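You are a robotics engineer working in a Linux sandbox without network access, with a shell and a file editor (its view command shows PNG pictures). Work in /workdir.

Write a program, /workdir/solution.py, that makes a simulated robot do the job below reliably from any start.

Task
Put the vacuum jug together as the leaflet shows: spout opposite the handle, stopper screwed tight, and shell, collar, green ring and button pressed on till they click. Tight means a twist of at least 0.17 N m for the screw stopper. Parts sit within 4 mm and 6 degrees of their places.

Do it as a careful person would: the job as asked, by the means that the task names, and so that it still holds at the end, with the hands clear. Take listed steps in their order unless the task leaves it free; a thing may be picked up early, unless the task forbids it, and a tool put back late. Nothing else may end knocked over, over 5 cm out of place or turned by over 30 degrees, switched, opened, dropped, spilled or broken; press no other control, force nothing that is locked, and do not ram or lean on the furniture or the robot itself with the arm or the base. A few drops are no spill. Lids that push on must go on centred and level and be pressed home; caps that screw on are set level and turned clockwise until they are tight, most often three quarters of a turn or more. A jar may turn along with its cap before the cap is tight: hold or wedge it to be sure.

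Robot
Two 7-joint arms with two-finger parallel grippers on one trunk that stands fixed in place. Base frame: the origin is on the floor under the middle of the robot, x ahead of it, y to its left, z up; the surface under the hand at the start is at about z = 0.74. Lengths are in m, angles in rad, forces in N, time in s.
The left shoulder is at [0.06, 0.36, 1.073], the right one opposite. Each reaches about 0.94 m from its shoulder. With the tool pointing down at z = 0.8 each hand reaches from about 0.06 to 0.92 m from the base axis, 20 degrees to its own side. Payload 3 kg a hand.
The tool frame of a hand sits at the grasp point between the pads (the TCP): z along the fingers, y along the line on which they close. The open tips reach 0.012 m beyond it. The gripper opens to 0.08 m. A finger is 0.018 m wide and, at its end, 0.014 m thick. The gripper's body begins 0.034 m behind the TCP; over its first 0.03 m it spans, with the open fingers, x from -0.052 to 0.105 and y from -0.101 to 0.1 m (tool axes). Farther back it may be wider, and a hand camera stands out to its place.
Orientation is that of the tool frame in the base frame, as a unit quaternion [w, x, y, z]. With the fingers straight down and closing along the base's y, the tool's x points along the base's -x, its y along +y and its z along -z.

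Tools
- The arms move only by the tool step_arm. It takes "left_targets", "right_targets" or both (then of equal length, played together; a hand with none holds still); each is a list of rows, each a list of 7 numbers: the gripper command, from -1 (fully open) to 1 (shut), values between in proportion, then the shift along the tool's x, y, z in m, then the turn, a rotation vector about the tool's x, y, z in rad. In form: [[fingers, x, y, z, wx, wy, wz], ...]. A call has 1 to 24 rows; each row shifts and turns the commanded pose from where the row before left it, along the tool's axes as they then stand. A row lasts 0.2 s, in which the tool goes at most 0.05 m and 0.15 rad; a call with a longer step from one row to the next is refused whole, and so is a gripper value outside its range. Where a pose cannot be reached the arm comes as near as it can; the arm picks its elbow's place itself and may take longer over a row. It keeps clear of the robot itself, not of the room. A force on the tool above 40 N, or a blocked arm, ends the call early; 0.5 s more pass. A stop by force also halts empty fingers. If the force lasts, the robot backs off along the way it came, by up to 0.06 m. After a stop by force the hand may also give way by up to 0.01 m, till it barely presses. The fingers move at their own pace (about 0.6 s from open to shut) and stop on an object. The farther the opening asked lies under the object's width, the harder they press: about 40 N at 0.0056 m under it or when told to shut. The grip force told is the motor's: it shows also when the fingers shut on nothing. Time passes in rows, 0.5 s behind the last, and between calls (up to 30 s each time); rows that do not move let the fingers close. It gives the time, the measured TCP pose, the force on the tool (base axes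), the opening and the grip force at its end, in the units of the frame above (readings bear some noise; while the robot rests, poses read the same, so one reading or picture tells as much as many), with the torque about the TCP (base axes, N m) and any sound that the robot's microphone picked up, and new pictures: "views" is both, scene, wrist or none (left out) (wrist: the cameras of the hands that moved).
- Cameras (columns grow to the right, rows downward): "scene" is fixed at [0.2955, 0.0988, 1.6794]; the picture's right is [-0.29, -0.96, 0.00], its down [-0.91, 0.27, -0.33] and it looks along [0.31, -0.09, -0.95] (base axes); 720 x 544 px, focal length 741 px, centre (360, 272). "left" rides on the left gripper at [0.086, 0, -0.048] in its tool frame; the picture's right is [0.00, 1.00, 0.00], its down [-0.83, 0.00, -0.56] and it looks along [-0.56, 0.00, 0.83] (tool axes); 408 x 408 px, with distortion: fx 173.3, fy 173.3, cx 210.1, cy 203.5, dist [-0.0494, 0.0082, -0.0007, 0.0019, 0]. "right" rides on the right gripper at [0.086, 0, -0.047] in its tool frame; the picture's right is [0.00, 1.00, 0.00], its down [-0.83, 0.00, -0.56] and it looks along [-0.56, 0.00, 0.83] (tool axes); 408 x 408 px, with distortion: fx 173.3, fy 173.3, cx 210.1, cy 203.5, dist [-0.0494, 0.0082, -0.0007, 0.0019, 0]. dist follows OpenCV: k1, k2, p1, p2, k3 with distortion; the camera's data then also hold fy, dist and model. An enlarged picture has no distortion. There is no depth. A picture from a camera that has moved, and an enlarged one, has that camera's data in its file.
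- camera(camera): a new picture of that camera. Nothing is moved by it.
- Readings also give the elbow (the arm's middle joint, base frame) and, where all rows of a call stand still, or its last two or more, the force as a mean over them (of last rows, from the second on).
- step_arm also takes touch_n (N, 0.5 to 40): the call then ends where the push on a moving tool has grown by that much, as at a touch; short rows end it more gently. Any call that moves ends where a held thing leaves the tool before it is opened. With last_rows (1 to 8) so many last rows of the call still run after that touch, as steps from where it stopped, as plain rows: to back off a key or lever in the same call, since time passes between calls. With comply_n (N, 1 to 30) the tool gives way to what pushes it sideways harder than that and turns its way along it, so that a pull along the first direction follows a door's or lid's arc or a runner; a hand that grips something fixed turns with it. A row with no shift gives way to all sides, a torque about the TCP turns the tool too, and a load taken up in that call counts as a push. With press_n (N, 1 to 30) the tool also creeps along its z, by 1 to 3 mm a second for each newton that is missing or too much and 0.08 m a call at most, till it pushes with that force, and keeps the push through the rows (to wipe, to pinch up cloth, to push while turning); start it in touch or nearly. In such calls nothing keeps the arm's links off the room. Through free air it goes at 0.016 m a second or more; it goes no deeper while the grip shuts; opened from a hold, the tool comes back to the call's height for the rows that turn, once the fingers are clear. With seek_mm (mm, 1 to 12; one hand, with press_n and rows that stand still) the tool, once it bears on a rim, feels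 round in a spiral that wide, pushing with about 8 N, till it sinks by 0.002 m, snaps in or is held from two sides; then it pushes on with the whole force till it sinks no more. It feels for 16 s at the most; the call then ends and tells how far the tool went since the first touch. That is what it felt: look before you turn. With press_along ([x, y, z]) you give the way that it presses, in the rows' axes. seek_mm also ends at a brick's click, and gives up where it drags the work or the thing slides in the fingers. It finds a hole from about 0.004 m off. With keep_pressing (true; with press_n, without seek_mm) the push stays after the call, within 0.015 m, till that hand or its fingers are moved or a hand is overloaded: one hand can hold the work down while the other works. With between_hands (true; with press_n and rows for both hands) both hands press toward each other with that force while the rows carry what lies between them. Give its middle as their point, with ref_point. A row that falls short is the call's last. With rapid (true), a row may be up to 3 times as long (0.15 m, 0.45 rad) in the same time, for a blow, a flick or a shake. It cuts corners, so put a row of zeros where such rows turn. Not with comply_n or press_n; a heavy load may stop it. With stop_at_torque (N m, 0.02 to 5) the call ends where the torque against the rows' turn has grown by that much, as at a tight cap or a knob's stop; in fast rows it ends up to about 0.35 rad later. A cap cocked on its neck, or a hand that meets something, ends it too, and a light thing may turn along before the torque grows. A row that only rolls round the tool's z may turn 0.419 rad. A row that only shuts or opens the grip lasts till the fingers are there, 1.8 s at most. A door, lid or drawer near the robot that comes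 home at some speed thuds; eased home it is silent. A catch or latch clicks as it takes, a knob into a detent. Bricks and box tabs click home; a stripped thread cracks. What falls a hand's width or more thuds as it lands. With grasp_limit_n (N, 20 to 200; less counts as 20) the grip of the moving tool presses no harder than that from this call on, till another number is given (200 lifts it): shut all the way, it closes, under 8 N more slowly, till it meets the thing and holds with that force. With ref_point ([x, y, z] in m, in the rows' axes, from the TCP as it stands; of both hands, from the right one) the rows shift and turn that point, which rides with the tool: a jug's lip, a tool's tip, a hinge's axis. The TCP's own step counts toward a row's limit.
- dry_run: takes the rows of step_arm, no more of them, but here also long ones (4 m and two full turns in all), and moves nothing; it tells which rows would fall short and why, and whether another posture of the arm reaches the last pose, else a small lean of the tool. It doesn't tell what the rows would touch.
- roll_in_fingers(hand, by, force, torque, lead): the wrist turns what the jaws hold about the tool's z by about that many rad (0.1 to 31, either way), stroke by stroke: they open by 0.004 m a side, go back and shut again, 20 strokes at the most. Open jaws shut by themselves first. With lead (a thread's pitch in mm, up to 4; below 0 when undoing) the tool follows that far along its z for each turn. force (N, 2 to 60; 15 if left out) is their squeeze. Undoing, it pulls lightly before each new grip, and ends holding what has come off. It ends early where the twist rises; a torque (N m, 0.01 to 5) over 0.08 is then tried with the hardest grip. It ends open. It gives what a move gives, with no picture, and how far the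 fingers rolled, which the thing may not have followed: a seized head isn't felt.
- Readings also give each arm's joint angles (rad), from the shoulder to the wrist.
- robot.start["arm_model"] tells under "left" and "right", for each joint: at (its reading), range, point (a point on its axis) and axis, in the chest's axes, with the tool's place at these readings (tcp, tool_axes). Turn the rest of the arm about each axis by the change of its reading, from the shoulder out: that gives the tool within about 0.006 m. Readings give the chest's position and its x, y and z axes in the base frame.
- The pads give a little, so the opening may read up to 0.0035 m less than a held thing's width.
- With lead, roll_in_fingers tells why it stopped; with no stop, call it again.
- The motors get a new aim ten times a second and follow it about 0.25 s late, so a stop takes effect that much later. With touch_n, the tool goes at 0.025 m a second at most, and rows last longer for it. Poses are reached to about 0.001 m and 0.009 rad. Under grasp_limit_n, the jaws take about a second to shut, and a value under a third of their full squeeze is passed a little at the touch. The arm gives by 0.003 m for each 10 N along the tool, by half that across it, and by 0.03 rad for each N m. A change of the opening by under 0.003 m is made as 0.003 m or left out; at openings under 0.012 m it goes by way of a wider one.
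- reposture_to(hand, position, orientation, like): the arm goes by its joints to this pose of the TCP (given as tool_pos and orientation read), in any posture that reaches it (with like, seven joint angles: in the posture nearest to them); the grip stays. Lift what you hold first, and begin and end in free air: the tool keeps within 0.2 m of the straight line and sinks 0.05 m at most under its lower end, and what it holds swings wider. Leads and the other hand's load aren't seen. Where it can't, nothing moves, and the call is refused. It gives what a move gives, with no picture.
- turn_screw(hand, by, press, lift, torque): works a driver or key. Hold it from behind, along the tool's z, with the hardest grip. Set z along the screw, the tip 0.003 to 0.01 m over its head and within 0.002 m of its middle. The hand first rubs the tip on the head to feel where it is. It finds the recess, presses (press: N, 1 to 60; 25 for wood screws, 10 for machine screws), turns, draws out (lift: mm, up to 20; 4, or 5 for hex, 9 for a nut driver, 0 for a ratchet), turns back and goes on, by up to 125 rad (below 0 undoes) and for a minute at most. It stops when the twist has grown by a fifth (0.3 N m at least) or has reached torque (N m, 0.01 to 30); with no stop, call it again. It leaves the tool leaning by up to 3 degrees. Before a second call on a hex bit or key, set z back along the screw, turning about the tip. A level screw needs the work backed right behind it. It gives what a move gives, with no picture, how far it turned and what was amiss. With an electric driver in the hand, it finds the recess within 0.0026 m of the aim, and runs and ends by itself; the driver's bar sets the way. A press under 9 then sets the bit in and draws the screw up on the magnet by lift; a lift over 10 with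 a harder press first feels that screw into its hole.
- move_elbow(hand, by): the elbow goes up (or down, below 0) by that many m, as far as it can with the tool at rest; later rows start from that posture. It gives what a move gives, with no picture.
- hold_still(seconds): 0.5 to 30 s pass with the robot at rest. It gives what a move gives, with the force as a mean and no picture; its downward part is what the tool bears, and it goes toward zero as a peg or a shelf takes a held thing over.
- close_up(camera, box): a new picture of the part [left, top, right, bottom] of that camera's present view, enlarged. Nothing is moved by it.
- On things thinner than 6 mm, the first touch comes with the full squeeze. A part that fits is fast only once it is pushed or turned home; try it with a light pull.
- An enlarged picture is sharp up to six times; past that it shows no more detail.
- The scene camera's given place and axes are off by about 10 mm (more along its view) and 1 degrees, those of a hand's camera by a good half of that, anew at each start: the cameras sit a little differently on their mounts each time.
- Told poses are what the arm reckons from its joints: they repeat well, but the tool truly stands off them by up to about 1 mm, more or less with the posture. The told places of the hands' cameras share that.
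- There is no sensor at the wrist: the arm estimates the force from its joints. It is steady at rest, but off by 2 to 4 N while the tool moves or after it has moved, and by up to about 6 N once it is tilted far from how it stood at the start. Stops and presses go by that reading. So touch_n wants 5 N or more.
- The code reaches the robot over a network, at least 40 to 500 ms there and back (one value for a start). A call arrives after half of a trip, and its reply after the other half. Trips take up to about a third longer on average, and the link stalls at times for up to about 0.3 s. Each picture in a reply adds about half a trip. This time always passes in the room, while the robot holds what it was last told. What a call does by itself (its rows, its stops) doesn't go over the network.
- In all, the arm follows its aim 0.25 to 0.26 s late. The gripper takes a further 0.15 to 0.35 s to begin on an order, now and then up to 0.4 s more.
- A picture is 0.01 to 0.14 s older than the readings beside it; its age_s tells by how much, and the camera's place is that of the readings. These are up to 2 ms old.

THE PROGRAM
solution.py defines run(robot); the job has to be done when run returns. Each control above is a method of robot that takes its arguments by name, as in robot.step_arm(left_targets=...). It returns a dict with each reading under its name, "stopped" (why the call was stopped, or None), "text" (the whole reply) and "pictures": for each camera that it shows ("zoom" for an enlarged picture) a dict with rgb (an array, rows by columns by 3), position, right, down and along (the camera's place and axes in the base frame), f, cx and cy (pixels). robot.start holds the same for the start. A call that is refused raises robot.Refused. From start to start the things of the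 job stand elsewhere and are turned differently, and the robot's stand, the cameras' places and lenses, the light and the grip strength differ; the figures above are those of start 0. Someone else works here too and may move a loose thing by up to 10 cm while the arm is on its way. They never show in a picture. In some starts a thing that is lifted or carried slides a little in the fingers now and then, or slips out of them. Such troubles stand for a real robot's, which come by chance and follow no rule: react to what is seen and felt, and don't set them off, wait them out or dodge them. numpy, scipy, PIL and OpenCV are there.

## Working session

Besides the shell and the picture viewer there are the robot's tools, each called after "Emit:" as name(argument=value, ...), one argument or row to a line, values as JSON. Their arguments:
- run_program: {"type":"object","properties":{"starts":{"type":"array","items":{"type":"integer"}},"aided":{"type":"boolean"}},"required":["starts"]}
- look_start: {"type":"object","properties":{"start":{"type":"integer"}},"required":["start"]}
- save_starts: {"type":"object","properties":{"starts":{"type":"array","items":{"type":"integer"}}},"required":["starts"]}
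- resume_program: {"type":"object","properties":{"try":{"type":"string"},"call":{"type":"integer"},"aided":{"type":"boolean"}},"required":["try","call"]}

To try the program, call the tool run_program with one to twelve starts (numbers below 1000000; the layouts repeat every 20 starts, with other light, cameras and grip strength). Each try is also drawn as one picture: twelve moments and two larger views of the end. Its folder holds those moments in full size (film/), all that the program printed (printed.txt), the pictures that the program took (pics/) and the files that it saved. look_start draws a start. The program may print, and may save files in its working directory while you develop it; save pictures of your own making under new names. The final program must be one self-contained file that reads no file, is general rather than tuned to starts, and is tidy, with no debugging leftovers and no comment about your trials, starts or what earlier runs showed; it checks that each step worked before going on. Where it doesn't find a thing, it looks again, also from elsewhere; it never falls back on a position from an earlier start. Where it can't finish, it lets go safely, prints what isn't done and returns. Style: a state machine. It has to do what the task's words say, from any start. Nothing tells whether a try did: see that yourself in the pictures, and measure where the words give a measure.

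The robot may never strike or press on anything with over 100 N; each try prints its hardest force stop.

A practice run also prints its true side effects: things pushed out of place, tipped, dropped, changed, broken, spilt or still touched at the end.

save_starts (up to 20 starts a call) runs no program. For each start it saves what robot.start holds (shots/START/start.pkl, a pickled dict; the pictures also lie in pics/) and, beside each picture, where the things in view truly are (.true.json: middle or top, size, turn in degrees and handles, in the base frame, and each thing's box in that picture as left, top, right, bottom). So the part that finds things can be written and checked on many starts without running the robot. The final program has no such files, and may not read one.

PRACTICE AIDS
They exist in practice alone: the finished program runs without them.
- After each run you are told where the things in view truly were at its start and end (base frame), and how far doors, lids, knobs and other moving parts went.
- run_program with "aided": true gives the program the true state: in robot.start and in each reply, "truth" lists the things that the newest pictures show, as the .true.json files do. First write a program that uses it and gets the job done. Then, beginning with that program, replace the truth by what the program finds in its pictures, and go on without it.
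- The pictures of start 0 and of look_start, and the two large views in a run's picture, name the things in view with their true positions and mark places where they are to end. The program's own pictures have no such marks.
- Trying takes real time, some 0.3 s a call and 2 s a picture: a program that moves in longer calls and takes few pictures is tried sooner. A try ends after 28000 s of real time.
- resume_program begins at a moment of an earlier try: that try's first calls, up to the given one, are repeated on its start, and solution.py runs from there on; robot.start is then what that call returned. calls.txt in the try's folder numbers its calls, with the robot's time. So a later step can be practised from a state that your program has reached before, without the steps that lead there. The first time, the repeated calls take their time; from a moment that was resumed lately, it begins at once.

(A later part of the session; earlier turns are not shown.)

```bash
cd /workdir && ls && ls src dev && wc -l src/* && cat dev/mk.py && cat dev/spy.py
```

```text
dev
pics
runs
shots
solution.py
src
src_old
start0
v
dev:
exp1.py
harness.py
m008.npy
mk.py
o0.txt
o1.txt
r1.py
r2.py
r3.py
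r4.py
sheet.py
show.py
spy.py
survey_prog.py
t1.py
t10.py
t11.py
t12.py
t13.py
t14.py
t15.py
t16.py
t17.py
t2.py
t3.py
t4.py
t5.py
t6.py
t7.py
t8.py
t9.py
vis0.py
xlib.py

src:
a_base.py
b_shapes.py
c_view.py
d_arm.py
e_room.py
f_find.py
g_plan.py
h_job.py
  117 src/a_base.py
  158 src/b_shapes.py
  241 src/c_view.py
  172 src/d_arm.py
   99 src/e_room.py
  152 src/f_find.py
  190 src/g_plan.py
  486 src/h_job.py
 1615 total
import sys,glob,os
src='\n'.join(open(f).read().rstrip('\n')+'\n' for f in sorted(glob.glob('/workdir/src/[a-z]_*.py')) if os.path.basename(f)[0]<=sys.argv[1])
open('/workdir/solution.py','w').write(src+''.join('\n'+open(f).read() for f in sys.argv[2:]))

# ---------------------------------------------------------------- dev spy
import pickle, time as _time, traceback
np.set_printoptions(suppress=True, precision=2, linewidth=200)
_out=open('log.txt','w')
def say(*a): print(*a,file=_out,flush=True)
def mm(v): return (np.asarray(v)*1e3).round(1)
class Spy:
    def __init__(s,robot): s.robot=robot;s.start=robot.start;s.n=0;s.Refused=robot.Refused;s.t=0;s.pic=None
    def __getattr__(s,k):
        def call(**a):
            s.n+=1;o=getattr(s.robot,k)(**a);s.t=o.get('t',s.t)
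            if o.get('pictures'): s.pic=list(o['pictures'].values())[0]
            odd=[l[:230] for l in o['text'].split('\n') if not l.startswith(('left_','right_','left ','right ','chest','t:','stops so far'))]
            if k not in('close_up','camera') and odd:
                say('      #',s.n,'touch' if 'changed by as much' in odd[0] and len(odd)==1 else odd)
            return o
        return call
_views=[];_q=[]
_view=Arm.view
def view(s,picture):
    v=_view(s,picture);v.idx=len(_views)
    _views.append(dict(pic={k:(cv2.imencode('.jpg',x,[1,97,cv2.IMWRITE_JPEG_SAMPLING_FACTOR,cv2.IMWRITE_JPEG_SAMPLING_FACTOR_444])[1] if k=='rgb' else x) for k,x in picture.items()},hand=s.side,opening=s.opening,call=s.robot.n,
        fix=(s.camera.fix.p,s.camera.fix.R),mount=(s.camera.mount.p,s.camera.mount.R),held=s.part and (s.part,s.hold.p.copy(),s.hold.R)))
    return v
Arm.view=view
_look=Arm.look_at
def look_at(s,shape,pose,margin):
    v=_look(s,shape,pose,margin);_views[-1].update(name=[k for k,x in SHAPES.items() if x.outline is shape.outline][0],zone=shape.zone,pose=(pose.p,pose.R));return v
Arm.look_at=look_at
_fit=fit
def fit(*a,**k):
    r=_fit(*a,**k);_q.append(r[1]);return r
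def wrapm(cls,name,before=None,after=None):
    f=getattr(cls,name)
    def g(s,*a,**k):
        del _q[:];b=before and before(s,*a,**k);r=f(s,*a,**k)
        if after: after(s,b,r,*a,**k)
        return r
    g.__name__=name;setattr(cls,name,g)
def qs(n=4): return 'q '+' '.join('%.2f'%x for x in _q[-n:])+' v%d'%(len(_views)-1)
wrapm(Job,'measure',None,lambda s,b,r,sh,g,*a:say('   measure',_views[-1]['name'],r and (mm(r.p-g.p),'z',mm(r.p[2]-.74),'tilt %.3f'%r.tilt),qs(5)))
wrapm(Job,'measure_yaw',None,lambda s,b,r,n,g,*a:say('   yaw',n,'%.1f d%.1f'%(np.degrees(r.yaw),np.degrees(wrap(r.yaw-g.yaw))),qs(2)))
wrapm(Job,'measure_hold',lambda s:s.arm.hold,lambda s,b,r:say('   hold',mm(s.arm.hold.place(CLOSE[s.arm.part].middle)-b.place(CLOSE[s.arm.part].middle)),mm(turn_of(s.arm.hold.R@b.R.T)),'w%.1f'%(s.arm.opening*1e3),qs(3)))
wrapm(Job,'line_up',None,lambda s,b,r,g:say('   lined',mm(s.arm.part_pose.p-g.p),mm(s.arm.part_pose.axis-g.axis)[:2]))
wrapm(Job,'mean_twist',None,lambda s,b,r,**k:say('   twist %.2f z%.1f F%.1f roll %.2f'%(r,s.arm.pose.p[2]*1e3,s.arm.push,s.arm.roll)))
wrapm(Job,'push_home',lambda s,m:(s.robot.n,s.arm.pose.p[2]),lambda s,b,r,m:say('   push',s.robot.n-b[0],'dz',mm(s.arm.pose.p[2]-b[1]),s.arm.clicked,'F%.1f'%s.arm.push))
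_desc=Arm.descend
def descend(s,d,st):
    r=_desc(s,d,st);say('   descend',mm(d),'short',mm(r),'F%.1f'%s.push);return r
Arm.descend=descend
_cal=calibrate
def calibrate(cam,views,foot):
    r=_cal(cam,views,foot);say('   cal',mm(cam.fix.p),mm(turn_of(cam.fix.R)),mm(r[0].p),r[1],'of',len(views),qs(len(views)));return r
def pk(x): return (x.p,x.R)
def dump(s):
    w=s.world;m=s.move
    pickle.dump(dict(n=s.robot.n,parts={k:pk(p) for k,p in w.parts.items()},fitted=w.fitted,fixtures=w.fixtures,table=w.table and {k:v for k,v in w.table.__dict__.items() if k!='cells'},arm=s.arms.index(s.arm),
      move=m and (m.name,s.arms.index(m.arm),pk(m.hold),pk(m.target),m.fits,m.gap),unchecked=s.unchecked,
      arms=[(pk(a.camera.fix),pk(a.camera.mount),a.fingers,a.bias,a.part,pk(a.hold)) for a in s.arms]),open('state_%03d.pkl'%s.robot.n,'wb'))
def enter(name):
    def f(s):
        m=s.move
        say('%s c%d t%.0f'%(name,s.robot.n,s.robot.t),*([m.name,m.arm.side,'fits' if m.fits else m.target.p[:2],'gap %d'%(m.gap*1e3),'lean %.2f'%np.arccos(-m.hold.axis[2])] if name in('pick','aim','set_aside') else []))
        if name in('choose','aim'): dump(s)
    return f
for _n in 'survey calibrate locate seek_jug choose pick carry set_aside aim sleeve insert press screw release inspect recover finish'.split():
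    wrapm(Job,_n,enter(_n),(lambda s,b,r:say('   ',' '.join('%s%s'%(k[:4],mm(p.place(SHAPES[k].middle)[:2]).round().astype(int)) for k,p in s.world.parts.items()))) if _n=='locate' else None)
_print=print
def print(*a,**k):
    _print(*a,**k)
    if not k: say('!!',*a)
def run(robot):
    r=Spy(robot)
    try: Job(r).run()
    finally:
        _print('calls',r.n,'t %.0f'%r.t);pickle.dump(_views,open('views.pkl','wb'))
```

```bash
cd /workdir && cat src/a_*.py src/b_*.py
```

```text
"""Assembles the vacuum jug.

The parts are found with the hand cameras by matching their known shapes. A state
machine then takes them through the leaflet's steps and checks each one.
Lengths are in m and angles in rad, save for the outlines of the parts (mm).
"""
import copy
import itertools
from collections import namedtuple

import cv2
import numpy as np
from scipy.optimize import least_squares
from scipy.spatial import cKDTree
from scipy.spatial.transform import Rotation

MM = 0.001
TABLE_Z = 0.74
UP = np.array([0.0, 0.0, 1.0])


class Trouble(Exception):
    """A step cannot go on as it was planned."""


# ---------------------------------------------------------------- geometry

def turn(vector):
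    return Rotation.from_rotvec(vector).as_matrix()


def turn_z(angle):
    return turn(angle * UP)


def turn_of(matrix):
    return Rotation.from_matrix(matrix).as_rotvec()


def unit(vector):
    return vector / np.maximum(np.linalg.norm(vector, axis=-1, keepdims=True), 1e-12)


def wrap(angle):
    return (angle + np.pi) % (2 * np.pi) - np.pi


def bearing(vector):
    return float(np.arctan2(vector[1], vector[0]))


def heading(angle):
    return np.array([np.cos(angle), np.sin(angle), 0.0])


def angles(count):
    return np.arange(count) * 2 * np.pi / count


def turn_between(a, b):
    """The least turn that takes direction a to direction b."""
    normal = np.cross(a, b)
    return turn(unit(normal) * np.arctan2(np.linalg.norm(normal), a @ b))


def apart(a, b):
    """Distance of two points as seen from above."""
    return float(np.hypot(a[0] - b[0], a[1] - b[1]))


class Pose:
    def __init__(self, p=(0, 0, 0), R=np.eye(3)):
        self.p = np.array(p, float)
        self.R = np.array(R, float)

    def __matmul__(self, other):
        return Pose(self.p + self.R @ other.p, self.R @ other.R)

    def inverse(self):
        return Pose(-self.R.T @ self.p, self.R.T)

    def place(self, points):
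        return np.asarray(points) @ self.R.T + self.p

    def local(self, points):
        return (np.asarray(points) - self.p) @ self.R

    def raised(self, by):
        return Pose(self.p + by * UP, self.R)

    def at_height(self, z):
        return self.raised(z - self.p[2])

    def turned(self, by):
        return Pose(self.p, self.R @ turn_z(by))

    @property
    def axis(self):
        return self.R[:, 2]

    @property
    def yaw(self):
        return bearing(self.R[:, 0])

    @property
    def tilt(self):
        return float(np.arccos(np.clip(self.axis[2], -1, 1)))


def upright(p, yaw=0.0):
    return Pose(p, turn_z(yaw))


def tool_down(p, yaw, pitch=0.0):
    """Tool pose with the fingers down and the hand camera facing along yaw."""
    return Pose(p, turn_z(yaw) @ np.diag([-1.0, 1.0, -1.0]) @ turn([0, pitch, 0]))


# ---------------------------------------------------------------- the parts

def line(a, b, spacing):
    count = int(np.linalg.norm(b - a) / spacing)
    return a + (np.arange(count)[:, None] + 0.5) / max(count, 1) * (b - a)


def straight(a, b, spacing):
    """Points and tangents of a straight edge."""
    points = line(a, b, spacing)
    return points, np.tile(unit(b - a), (len(points), 1))


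def circle(r, z, spacing):
    """Points and tangents of a level circle."""
    around = angles(max(8, int(2 * np.pi * r / spacing)))
    c, s = np.cos(around), np.sin(around)
    return np.c_[r * c, r * s, z + 0 * c], np.c_[-s, c, 0 * c]


class Shape:
    """A solid of revolution, perhaps with a handle or a spout.

    outline: the closed section, anticlockwise in (radius, height).
    rims: the circles of the outline that show as edges.
    bends: smooth circles of it, which show only against the background.
    rods: (from, to, radius) of what stands out from the side; a bare edge has radius 0.
    """
    CELL = 0.25 * MM

    def __init__(self, outline, rims, bends=(), rods=()):
        self.outline = np.array(outline) * MM
        self.rims = np.array(rims) * MM
        self.bends = [outline.index(bend) for bend in bends]
        self.rods = [(np.array(a) * MM, np.array(b) * MM, r * MM) for a, b, r in rods]
        self.radius, self.height = self.outline.max(0)
        self.span = np.hypot(self.radius, self.height / 2)
        self.middle = self.height / 2 * UP
        solid = np.zeros((int(self.height / self.CELL) + 5, int(self.radius / self.CELL) + 4), np.uint8)
        cv2.fillPoly(solid, [np.round(self.outline / self.CELL + [0, 2]).astype(np.int32)], 1)
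        self.solid = cv2.erode(solid, np.ones((3, 3), np.uint8)).astype(bool)
        self.hull = np.vstack([circle(r, z, 6 * MM)[0] for r, z in self.outline])
        skin = [point for a, b in zip(self.outline, self.outline[1:]) if b[1] >= a[1] for point in line(a, b, 12 * MM)]
        self.cloud = np.vstack([self.hull, *(circle(r, z, 7 * MM)[0] for r, z in skin),
                                *(line(a, b, 7 * MM) + r * side for a, b, r in self.rods
                                  for side in np.vstack([np.eye(3), -np.eye(3)]))])
        self.zone, self.body = (-1.0, 1.0), True

    def round_part(self, low=-MM, high=None):
        """The same shape, of which only the round body between two heights counts."""
        part, high = copy.copy(self), high or self.height + MM
        part.zone, part.middle, part.rods = (low, high), (low + high) / 2 * UP, []
        part.hull = self.hull[(self.hull[:, 2] >= low) & (self.hull[:, 2] <= high)]
        return part

    def rods_alone(self):
        part = copy.copy(self)
        part.body = False
        return part

    @property
    def extent(self):
        return self.cloud if self.rods else self.hull

    def hidden(self, points, eye):
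        steps = np.r_[0.6, 1.1, np.arange(1.8, 2 * self.span / MM, 1.3)] * MM
        rays = points[:, None] + unit(eye - points)[:, None] * steps[:, None]
        rows = np.clip(rays[..., 2] / self.CELL + 2.5, 0, self.solid.shape[0] - 1).astype(int)
        cols = np.hypot(rays[..., 0], rays[..., 1]) / self.CELL + 0.5
        return self.solid[rows, np.minimum(cols, self.solid.shape[1] - 1).astype(int)].any(1)

    def body_edges(self, eye, spacing):
        lines = [circle(r, z, spacing) for r, z in self.rims]
        for i in self.bends:
            points, tangents = circle(*self.outline[i], spacing)
            out = np.cross(tangents, UP)
            facing = [((dz * out - dr * UP) * (eye - points)).sum(1) > 0
                      for dr, dz in np.diff(self.outline[i - 1:i + 2], axis=0)]
            lines.append((points[facing[0] != facing[1]], tangents[facing[0] != facing[1]]))
        for (r0, z0), (r1, z1) in zip(self.outline, np.roll(self.outline, -1, 0)):
            if z1 - z0 < 4 * MM or r0 == r1 == 0:
                continue
            cosine = (r0 + (r1 - r0) / (z1 - z0) * (eye[2] - z0)) / max(np.hypot(*eye[:2]), 1e-6)
            if abs(cosine) < 0.98:
                for side in (-1, 1):
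                    out = heading(bearing(eye) + side * np.arccos(cosine))
                    lines.append(straight(*[r0 * out + z0 * UP, r1 * out + z1 * UP][::side], spacing))
        return lines

    def edges(self, eye, spacing):
        """Points, tangents and edge numbers of what an eye (own frame) sees of the shape."""
        lines = self.body_edges(eye, spacing) if self.body else []
        for a, b, r in self.rods:
            out = r * unit(np.cross(b - a, eye - a))
            lines.append(straight(a + out, b + out, spacing))
            if r:
                lines.append(straight(b - out, a - out, spacing))
        points, tangents = (np.vstack(part) for part in zip(*lines))
        numbers = np.concatenate([np.full(len(edge[0]), i) for i, edge in enumerate(lines)])
        seen = (points[:, 2] >= self.zone[0]) & (points[:, 2] <= self.zone[1])
        seen[seen] = ~self.hidden(points[seen], eye)
        return points[seen], tangents[seen], numbers[seen]


HANDLE = [(-53, 0, 128), (-82, 0, 127), (-91, 0, 118), (-95, 0, 85), (-88, 0, 47), (-78, 0, 39), (-53, 0, 36)]
SPOUT = [(27.5, -12.3, 46.4), (49.8, -3.6, 45.4), (49.8, 3.6, 45.4), (27.5, 12.3, 46.4)]

SHAPES = {
    "foot": Shape(
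        [(0, 0), (52.5, 0), (52.5, 17), (48, 17), (48, 32.8), (47.1, 34), (45.7, 34), (45.7, 5),
         (25.6, 5), (25.6, 11), (23.3, 11), (22.3, 10), (22.3, 5), (0, 5)],
        [(52.5, 0), (52.5, 17), (47.1, 34), (45.7, 34), (25.6, 11), (23.3, 11), (22.3, 5)]),
    "cushion": Shape(
        [(0, 0), (20.8, 0), (21.6, 1), (21.6, 15), (20.8, 16), (0, 16)],
        [(21.6, 1), (20.8, 16)], [(21.6, 15)]),
    "liner": Shape(
        [(0, 0), (39, 0), (43, 5), (43, 111), (40, 120), (33, 131), (22, 142), (22, 164), (18, 164),
         (18, 140), (40, 112), (40, 6), (0, 6)],
        [(43, 5), (22, 142), (22, 164), (18, 164)], [(43, 111), (40, 120), (33, 131)]),
    "shell": Shape(
        [(52.5, 0), (52.5, 126), (45, 143), (26, 154), (26, 167), (25, 168), (22.8, 168),
         (22.8, 151), (42, 140), (48.5, 125), (48.5, 0)],
        [(52.5, 0), (48.5, 0), (26, 167), (25, 168), (22.8, 168)],
        [(52.5, 126), (45, 143)], [(a, b, 6.5) for a, b in zip(HANDLE, HANDLE[1:])]),
    "seal": Shape(
        [(14.5, 0), (17.3, 0), (17.3, 6), (24.6, 6), (24.6, 13), (23.7, 14), (14.5, 14)],
        [(24.6, 6), (24.6, 13), (23.7, 14), (14.5, 14)]),
    "collar": Shape(
        [(26.6, 0), (30, 0), (30, 45.5), (28.7, 47), (21.4, 47), (20.2, 45.9), (20.2, 25), (26.6, 25)],
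        [(30, 0), (28.7, 47), (21.4, 47), (20.2, 45.9), (20.2, 25)],
        [(30, 45.5)], [(a, b, 0) for a, b in zip(SPOUT, SPOUT[1:])]),
    "basket": Shape(
        [(0, 0), (12, 0), (14, 2), (14, 50), (19.25, 50), (19.25, 53), (4, 53), (4, 81.5), (2.8, 83), (0, 83)],
        [(14, 2), (19.25, 50), (19.25, 53), (2.8, 83)]),
    "stopper": Shape(
        [(7, 0), (18, 0), (19.2, 1.5), (19.2, 18.5), (25.2, 18.5), (25.2, 35), (24, 36), (16, 36),
         (16, 43), (15.1, 44), (9.55, 44), (9.55, 34), (0, 34), (0, 20), (7, 20)],
        [(19.2, 1.5), (25.2, 18.5), (24, 36), (16, 36), (16, 43), (15.1, 44), (9.55, 44)]),
    "ring": Shape(
        [(16.5, 0), (23.5, 0), (23.5, 9.5), (22.1, 11), (16.5, 11)],
        [(23.5, 0), (16.5, 0), (23.5, 9.5), (22.1, 11), (16.5, 11)]),
    "button": Shape(
        [(0, 0), (8, 0), (9, 1.2), (9, 9.2), (14, 9.2), (14, 19), (8, 21), (0, 21.6)],
        [(14, 9.2), (14, 19)]),
}

# What is measured of a part from close by: while it is loose, and once it is in the jug.
CLOSE = {name: shape.round_part({"liner": 0.145, "shell": 0.155}.get(name, -MM)) for name, shape in SHAPES.items()}
FITTED = {**CLOSE, **{name: SHAPES[name].round_part(low) for name, low in
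                      [("cushion", 0.008), ("seal", 0.005), ("basket", 0.052), ("stopper", 0.03), ("ring", 0.005)]}}
SKIRT = SHAPES["shell"].round_part(high=0.05)

LEAFLET_CORNERS = [(0, -210, 0), (0, 210, 0), (134, 210, 265), (134, -210, 265)]
LEAFLET = Shape([(0, 0), (1, 0), (1, 1), (0, 1)], [],
                rods=[(LEAFLET_CORNERS[i - 1], LEAFLET_CORNERS[i], 0) for i in range(4)])
LEAFLET.hull = np.array(LEAFLET_CORNERS + [(193, -210, 0), (193, 210, 0)]) * MM
LEAFLET.cloud = np.vstack([line(point, point + [0, 0.42, 0], 0.012) for point in line(*LEAFLET.hull[[0, 3]], 0.012)])
```

```bash
cd /workdir && cat src/c_*.py src/d_*.py
```

```text
# ---------------------------------------------------------------- pictures

def box_corners(xs, ys, zs):
    return np.array(list(itertools.product(xs, ys, zs)))


class View:
    """A picture of a hand camera. Its pose follows the camera's calibration."""
    BINS = 8

    def __init__(self, picture, camera, opening):
        self.camera = camera
        self.rgb = picture["rgb"]
        axes = np.column_stack([picture["right"], picture["down"], picture["along"]])
        self.told = Pose(picture["position"], Rotation.from_matrix(axes).as_matrix())
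        self.f = picture["f"]
        self.centre = np.array([picture["cx"], picture["cy"]])
        self.dist = np.array(picture.get("dist", np.zeros(5)))
        self.tone = cv2.GaussianBlur(np.sqrt(self.rgb.astype(np.float32) + 6), (0, 0), 0.8)
        self.hsv = cv2.cvtColor(self.tone ** 2 / 261, cv2.COLOR_RGB2HSV)
        self.slope = [cv2.Sobel(self.tone, -1, 1, 0) / 8, cv2.Sobel(self.tone, -1, 0, 1) / 8]
        self.faint = 0.06 + 2.0 * float(np.percentile(np.linalg.norm(self.slope[0], axis=2), 40))
        self.maps = {}
        self.clear = np.ones(self.rgb.shape[:2], np.uint8)
        self.clear[[0, 1, -2, -1], :] = self.clear[:, [0, 1, -2, -1]] = 0
        self.hide_gripper(opening)

    @property
    def pose(self):
        return self.told @ self.camera.fix

    @property
    def tool(self):
        return self.told @ self.camera.mount.inverse()

    def project(self, points, pose=None):
        v = (pose or self.pose).local(points)
        xy = v[..., :2] / np.maximum(v[..., 2:], 1e-3)
        if self.dist.any():
            k1, k2, p1, p2, _ = self.dist
            x, y = xy[..., 0], xy[..., 1]
            r2 = np.minimum(x * x + y * y, 4.0)
            gain = 1 + r2 * (k1 + k2 * r2) + 2 * (p1 * y + p2 * x)
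            xy = np.stack([x * gain + p2 * r2, y * gain + p1 * r2], -1)
        return xy * self.f + self.centre

    def on_plane(self, pixels, z):
        """Where the rays through these pixels meet the level plane at height z."""
        xy = (np.asarray(pixels, float).reshape(-1, 1, 2) - self.centre) / self.f
        xy = cv2.undistortPoints(xy, np.eye(3), self.dist)[:, 0]
        pose = self.pose
        rays = np.c_[xy, np.ones(len(xy))] @ pose.R.T
        return pose.p + rays * ((z - pose.p[2]) / np.minimum(rays[:, 2:], -1e-3))

    def pixel_size(self, point):
        return max(self.pose.local(point)[2], 0.01) / self.f

    def index(self, pixels):
        """Row and column of each pixel; what lies outside falls on the masked border."""
        rows, cols = self.clear.shape
        return (np.clip(pixels[..., 1] + 0.5, 0, rows - 1).astype(np.int32),
                np.clip(pixels[..., 0] + 0.5, 0, cols - 1).astype(np.int32))

    def hide(self, points):
        """Leaves out of all matching what the convex body with these points covers."""
        pixels = np.clip(self.project(points), -4000, 4000).astype(np.int32)
        hull = cv2.convexHull(pixels)
        cv2.fillConvexPoly(self.clear, hull, 0)
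        cv2.polylines(self.clear, [hull], True, 0, 5)

    def hide_gripper(self, opening):
        tool, half = self.tool, opening / 2
        for side in (-1, 1):
            tip = box_corners([-0.0095, 0.0095], [half, half + 0.016], [-0.008, 0.0125])
            root = box_corners([-0.011, 0.011], [half + 0.008, half + 0.028], [-0.036])
            self.hide(tool.place(tip * [1, side, 1]))
            self.hide(tool.place(np.vstack([tip[::2], root]) * [1, side, 1]))
        self.hide(tool.place(box_corners([-0.02, 0.022], [-0.1, 0.1], [-0.033, -0.06])))

    def colours(self, points):
        """Hue (degrees), saturation and value at these points, and which of them are in view."""
        at = self.index(self.project(points))
        return self.hsv[at], self.clear[at] > 0

    def edge_map(self, slack):
        """How plainly an edge of each direction passes within slack pixels of each pixel."""
        slack = int(round(slack))
        if slack not in self.maps:
            angles = np.arange(self.BINS) * np.pi / self.BINS
            across = [np.linalg.norm(np.cos(a) * self.slope[1] - np.sin(a) * self.slope[0], axis=2) for a in angles]
            disc = cv2.getStructuringElement(cv2.MORPH_ELLIPSE, (2 * (slack // 2) + 1,) * 2)
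            layers = []
            for k, strength in enumerate(across):
                excess = np.maximum(strength - across[(k + self.BINS // 2) % self.BINS] - 0.3 * self.faint, 0)
                layer = cv2.dilate(excess / (excess + 1.5 * self.faint), disc)
                layers.append(cv2.GaussianBlur(layer, (0, 0), 0.3 + 0.4 * slack))
            self.maps[slack] = (np.array(layers) * 255).astype(np.uint8)
        return self.maps[slack]

    def edges_of(self, shape, pose, pixels_apart):
        """The shape's edges in the base frame, with their pixels and directions in the picture."""
        spacing = max(pixels_apart * self.pixel_size(pose.place(shape.middle)), 0.8 * MM)
        points, tangents, numbers = shape.edges(pose.local(self.pose.p), spacing)
        pixels = self.project(pose.place(points))
        along = unit(self.project(pose.place(points + 0.1 * MM * tangents)) - pixels)
        return pose.place(points), pixels, along, numbers

    def agreement(self, shape, pose, shifts, step, pixels_apart):
        """For each shift of the shape: how well its edges show, and how much of it is in view."""
        points, _, along, _ = self.edges_of(shape, pose, pixels_apart)
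        bins = np.round(np.arctan2(along[:, 1], along[:, 0]) * self.BINS / np.pi).astype(int) % self.BINS
        rows, cols = self.index(self.project(points + shifts[:, None]))
        clear = self.clear[rows, cols]
        shown = self.edge_map(step / self.pixel_size(pose.place(shape.middle)))[bins, rows, cols]
        count = clear.sum(1)
        return (shown * clear).sum(1) / 255 / np.maximum(count, 1), count / max(len(points), 1)

    def nearest_edges(self, pixels, along, reach):
        """Distance to the likeliest edge across each model point, and how plain that edge is."""
        normals = along[:, ::-1] * [1, -1]
        offsets = np.arange(-2 * reach - 2, 2 * reach + 2.1, 0.5)
        band = 0
        for slide in (-2, 0, 2):
            at = (pixels + slide * along)[:, None] + offsets[:, None] * normals[:, None]
            band = band + cv2.remap(self.tone, at.astype(np.float32), None, cv2.INTER_CUBIC,
                                    borderMode=cv2.BORDER_REPLICATE) / 3
        slope = np.linalg.norm(np.gradient(band, 0.5, axis=1), axis=2)
        left, mid, right = slope[:, :-2], slope[:, 1:-1], slope[:, 2:]
        plain = mid / (mid + self.faint) * ((mid >= left) & (mid > right) & (mid > 0.5 * self.faint))
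        best = (plain ** 2 * np.exp(-0.5 * (offsets[1:-1] / reach) ** 2)).argmax(1)
        at = np.arange(len(best)), best
        bend = np.minimum(left[at] - 2 * mid[at] + right[at], -1e-9)
        return normals, offsets[1:-1][best] + 0.25 * np.clip((left[at] - right[at]) / bend, -2, 2), plain[at]


def grid(step, reach):
    counts = np.round(np.asarray(reach) / step).astype(int)
    return np.stack(np.meshgrid(*(np.arange(-n, n + 1) for n in counts), indexing="ij"), -1).reshape(-1, 3) * step


def agreement(views, shape, pose, shifts, step, pixels_apart):
    """Agreement over several views; a shape that is hardly in view counts for little."""
    total, weight = 0, 0.1 * len(views)
    for view in views:
        shown, share = view.agreement(shape, pose, shifts, step, pixels_apart)
        total, weight = total + shown * share, weight + share
    return total / weight


def best_match(views, shape, poses, shifts, step, pixels_apart=6):
    scores = [agreement(views, shape, pose, shifts, step, pixels_apart) for pose in poses]
    i, j = np.unravel_index(np.argmax(scores), (len(poses), len(shifts)))
    return Pose(poses[i].p + shifts[j], poses[i].R), scores[i][j]


def home_in(views, shape, pose, reach, axes=np.eye(3)):
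    """Shifts the shape, by up to reach along each of the axes, to where its edges show best."""
    finest = 2 * min(view.pixel_size(pose.place(shape.middle)) for view in views)
    step = max(max(reach) / 8, finest)
    while True:
        pose, _ = best_match(views, shape, [pose], grid(step, reach) @ axes.T, step, 14)
        if step < 1.5 * finest:
            return pose
        reach, step = np.minimum(2 * step, reach), step / 2


def fit(views, shape, start, doubt, frame=None):
    """Fits the shape's edges to the views and tells what share of them is really there.

    doubt: how far the pose may be from the start, along and about the axes of the frame.
    Every edge may lie a little wider or narrower than the model has it.
    """
    frame = frame or Pose(start.p)
    pose, twist = start, np.zeros(6)
    for reach in (3.0, 2.0, 1.5, 1.2):
        slopes, gaps, plain, groups, slop = [], [], [], [], []
        for view in views:
            points, pixels, along, numbers = view.edges_of(shape, pose, 5)
            keep = view.clear[view.index(pixels)] > 0
            if keep.sum() < 10:
                continue
            points, pixels, along = points[keep], pixels[keep], along[keep]
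            normals, gap, strength = view.nearest_edges(pixels, along, reach)
            moves = [*frame.R.T, *(np.cross(axis, points - frame.p) for axis in frame.R.T)]
            slopes.append(np.array([((view.project(points + 1e-5 * move) - pixels) * normals).sum(1) / 1e-5
                                    for move in moves]).T)
            gaps.append(gap)
            plain.append(strength)
            _, group = np.unique(numbers[keep], return_inverse=True)
            groups.append(group + len(slop))
            slop += [0.2 + 0.05 * MM / view.pixel_size(pose.place(shape.middle))] * (group.max() + 1)
        if not gaps:
            return start, 0.0
        gaps, plain = np.concatenate(gaps), np.concatenate(plain)
        design = np.hstack([np.vstack(slopes), np.eye(len(slop))[np.concatenate(groups)]])
        ridge = 1 / np.maximum(np.r_[doubt, slop], 1e-6) ** 2
        left = gaps
        for scale in (reach, reach / 2, 0.6, 0.6):
            weight = plain ** 2 / (1 + (left / scale) ** 2) ** 2 / 0.6 ** 2
            change = np.linalg.solve(design.T @ (design * weight[:, None]) + np.diag(ridge),
                                     design.T @ (weight * gaps) - ridge * np.r_[twist, np.zeros(len(slop))])
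            left = gaps - design @ change
        twist += change[:6]
        pose = frame @ Pose(twist[:3], turn(twist[3:])) @ frame.inverse() @ start
    return pose, float(np.mean((plain > 0.45) * np.exp(-(left / 0.9) ** 2)))


def doubt(level, height, tilt=0.0, spin=0.0):
    return np.array([level, level, height, tilt, tilt, spin])


def turned_to_fit(views, shape, pose, reach):
    """An upright shell or collar, turned by up to reach to where its handle or spout shows."""
    rods, step = shape.rods_alone(), max(reach / 30, 0.015)
    poses = [pose.turned(by) for by in np.arange(-reach, reach, step)]
    pose, _ = best_match(views, rods, poses, np.zeros((1, 3)), 0.03 * step, 3)
    return fit(views, rods, pose, doubt(0, 0, 0, step), pose)


def calibrate(camera, views, foot):
    """Corrects the camera's place on the hand so that all its views show the foot in one place.

    Returns that place and the number of views that agree on it.
    """
    shape = SHAPES["foot"]
    for reach, tilt in ((0.028, 0.015), (0.006, 0.004), (0.001, 0.001)):
        found = [fit([view], shape, home_in([view], shape, foot, [reach] * 3), doubt(reach, reach, tilt))
                 for view in views]
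        rays = np.array([view.pose.local(pose.place(shape.middle)) for view, (pose, _) in zip(views, found)])
        weights = np.array([quality for _, quality in found]) ** 2 / (0.1 * MM + reach / 30)

        def misses(x):
            fix, middle = Pose(x[:3], turn(x[3:6])), [x[6], x[7], TABLE_Z + shape.middle[2]]
            miss = np.array([(view.told @ fix).local(middle) for view in views]) - rays
            return miss - 0.9 * (miss * unit(rays)).sum(1, keepdims=True) * unit(rays)

        x = least_squares(lambda x: np.r_[x[:6] / 0.012, (misses(x) * weights[:, None]).ravel()],
                          np.r_[camera.fix.p, turn_of(camera.fix.R), foot.p[:2]], x_scale=MM, loss="soft_l1").x
        camera.fix, foot = Pose(x[:3], turn(x[3:6])), upright([x[6], x[7], TABLE_Z])
    return foot, sum(quality > 0.45 and np.linalg.norm(miss) < MM for (_, quality), miss in zip(found, misses(x)))

# ---------------------------------------------------------------- the arms

class Camera:
    """A hand camera: where it is told to sit on the tool, and the correction to that."""

    def __init__(self, picture, tool):
        self.fix = Pose()
        self.mount = Pose()
        self.calibrated = False
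        self.lens = View(picture, self, 0.0)
        self.mount = tool.inverse() @ self.lens.told

    def frame(self, tool, points):
        """The square of the picture that shows these points, as far as it can."""
        pixels = self.lens.project(points, tool @ self.mount @ self.fix)
        size = min(self.lens.clear.shape)
        low, high = np.clip(pixels.min(0), 0, size), np.clip(pixels.max(0), 0, size)
        side = int(np.clip((high - low).max(), size / 6, size))
        left, top = np.clip((low + high - side) / 2, 0, size - side).astype(int).tolist()
        return [left, top, left + side, top + side]


class Arm:
    """An arm with its gripper and camera.

    part is the name of what it holds, and hold that part's pose in the tool's frame.
    """
    WIDEST = 0.08
    UPPER_ARM, FOREARM, WRIST_OFFSET, HAND = 0.3266, 0.3928, 0.088, 0.207
    ROLL_RANGE = (-3.648, 2.077)
    GIVE = 0.3 * MM
    MOST_ROWS = 24

    def __init__(self, robot, side):
        self.robot, self.side = robot, side
        self.sign = 1 if side == "left" else -1
        self.shoulder = np.array([0.06, 0.36 * self.sign, 1.073])
        self.fingers = -1.0
        self.part, self.hold = None, Pose()
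        self.bias = np.zeros(3)
        self.clicked = False
        self.read(robot.start)
        self.camera = Camera(robot.start["pictures"][side], self.pose)

    def read(self, reply):
        w, x, y, z = reply[f"{self.side}_orientation"]
        self.pose = Pose(reply[f"{self.side}_tool_pos"] + self.bias, Rotation.from_quat([x, y, z, w]).as_matrix())
        self.push = reply[f"{self.side}_force"][2]
        self.twist = reply[f"{self.side}_moment"][2]
        self.opening = reply[f"{self.side}_grip_width"]
        self.gripping = self.opening > 3 * MM and reply[f"{self.side}_grip_force"] > 1
        self.roll = reply[f"{self.side}_joint angles"][6]
        self.stopped = reply["stopped"]
        self.clicked |= "snap" in str(reply.get("heard"))
        self.time = reply["t"]

    @property
    def part_pose(self):
        return self.pose @ self.hold

    @property
    def load(self):
        return self.hold.place(SHAPES[self.part].cloud) if self.part else None

    @property
    def spread(self):
        """The opening that the fingers have or are on their way to."""
        return max(self.opening, (1 - self.fingers) * self.WIDEST / 2)

    def posture(self, tool):
        """Where elbow and wrist are for a tool pose, and the angle of the last joint."""
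        root, elbow = tool.p - self.HAND * tool.axis, self.shoulder + self.UPPER_ARM * UP
        for _ in range(3):
            back = unit(elbow - root - (elbow - root) @ tool.axis * tool.axis)
            wrist = root + self.WRIST_OFFSET * back
            span = np.linalg.norm(wrist - self.shoulder)
            out = (wrist - self.shoulder) / span
            cosine = np.clip((self.UPPER_ARM ** 2 + span ** 2 - self.FOREARM ** 2) / (2 * span * self.UPPER_ARM), -1, 1)
            elbow = self.shoulder + self.UPPER_ARM * (cosine * out + np.sqrt(1 - cosine ** 2) * unit(UP - out[2] * out))
        middle = np.mean(self.ROLL_RANGE)
        return elbow, wrist, middle + wrap(self.sign * bearing(back @ tool.R) - middle)

    def reaches(self, tool, strictly=True):
        _, wrist, roll = self.posture(tool)
        spare_roll, near, far = (0.15, 0.24, 0.708) if strictly else (0.0, 0.21, 0.714)
        return (near < np.linalg.norm(wrist - self.shoulder) < far
                and self.ROLL_RANGE[0] + spare_roll < roll < self.ROLL_RANGE[1] - spare_roll)

    def roll_left(self, way):
        """How far the last joint can still turn the tool clockwise (1) or anticlockwise (-1)."""
        _, _, roll = self.posture(self.pose)
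        return (roll - self.ROLL_RANGE[0] if way * self.sign > 0 else self.ROLL_RANGE[1] - roll) - 0.25

    def sweep(self, start, goal):
        """Poses from start to goal, turning the way round that the last joint allows."""
        swing = bearing(goal.p - self.shoulder) - bearing(start.p - self.shoulder)
        likely = self.sign * (self.posture(goal)[2] - self.posture(start)[2]) + swing
        spin = likely + wrap(bearing(goal.R[:, 1]) - bearing(start.R[:, 1]) - likely)
        lean = turn_of((turn_z(spin) @ start.R).T @ goal.R)
        count = int(max(np.linalg.norm(goal.p - start.p) / 0.04, np.hypot(spin, np.linalg.norm(lean)) / 0.13)) + 1
        return [Pose(start.p + share * (goal.p - start.p), turn_z(share * spin) @ start.R @ turn(share * lean))
                for share in np.arange(1, count + 1) / count]

    def row(self, shift=(0, 0, 0), spin=(0, 0, 0)):
        return [self.fingers, *map(float, shift), *map(float, spin)]

    def rows(self, way, step):
        rows, last = [], self.pose
        for pose in way:
            shift, spin = pose.p - last.p, turn_of(last.R.T @ pose.R)
            count = int(max(np.linalg.norm(shift) / step, np.linalg.norm(spin) / 0.14)) + 1
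            rows += [self.row(shift @ last.R @ turn(spin * i / count) / count, spin / count) for i in range(count)]
            last = pose
        return rows

    def play(self, rows, **options):
        self.read(self.robot.step_arm(**{f"{self.side}_targets": rows}, **options))
        if self.part and not self.gripping:
            part, self.part = self.part, None
            raise Trouble(f"the {part} has left the fingers")

    def move(self, *way, step=0.045):
        """Goes through these poses in free air."""
        rows = self.rows(way, step) + [self.row()]
        for first in range(0, len(rows), self.MOST_ROWS):
            batch, expected = rows[first:first + self.MOST_ROWS], self.pose
            for row in batch:
                expected = expected @ Pose(row[1:4], turn(row[4:]))
            self.play(batch)
            if self.stopped or np.linalg.norm(self.pose.p - expected.p) > 0.015:
                raise Trouble(f"the {self.side} arm did not get where it was sent")

    def descend(self, depth, step):
        """Feels its way straight down. Tells how far short of the depth a touch has stopped it."""
        goal = self.pose.p[2] - depth
        while self.pose.p[2] > goal + MM:
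            before = self.pose.p[2]
            self.play(self.rows([self.pose.at_height(goal)], step)[:self.MOST_ROWS], touch_n=6)
            if before - self.pose.p[2] < 1.5 * MM:
                break
            step = min(step, 1.5 * MM) if self.stopped else step
        return self.pose.p[2] - goal

    def set_fingers(self, opening):
        self.fingers = float(np.clip(1 - 2 * opening / self.WIDEST, -1, 1))

    def grip(self, opening, **options):
        self.set_fingers(opening)
        self.play([self.row()], **options)

    def view(self, picture):
        """A picture of this arm's camera. It also tells the tool's pose more finely than the readings."""
        view = View(picture, self.camera, self.opening)
        if self.camera.calibrated:
            self.bias = self.bias + view.tool.p - self.pose.p
            self.pose = view.tool
        return view

    def look_around(self):
        return self.view(self.robot.camera(camera=self.side)["pictures"][self.side])

    def look_at(self, shape, pose, margin):
        """An enlarged picture of a shape and the margin round it."""
        points = pose.place(shape.extent)[:, None] + margin * np.vstack([np.eye(3), -np.eye(3)])
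        box = self.camera.frame(self.pose, points.reshape(-1, 3))
        return self.view(self.robot.close_up(camera=self.side, box=box)["pictures"]["zoom"])

    def hide_part(self, view):
        if self.part:
            view.hide(self.part_pose.place(SHAPES[self.part].hull))
        return view
```

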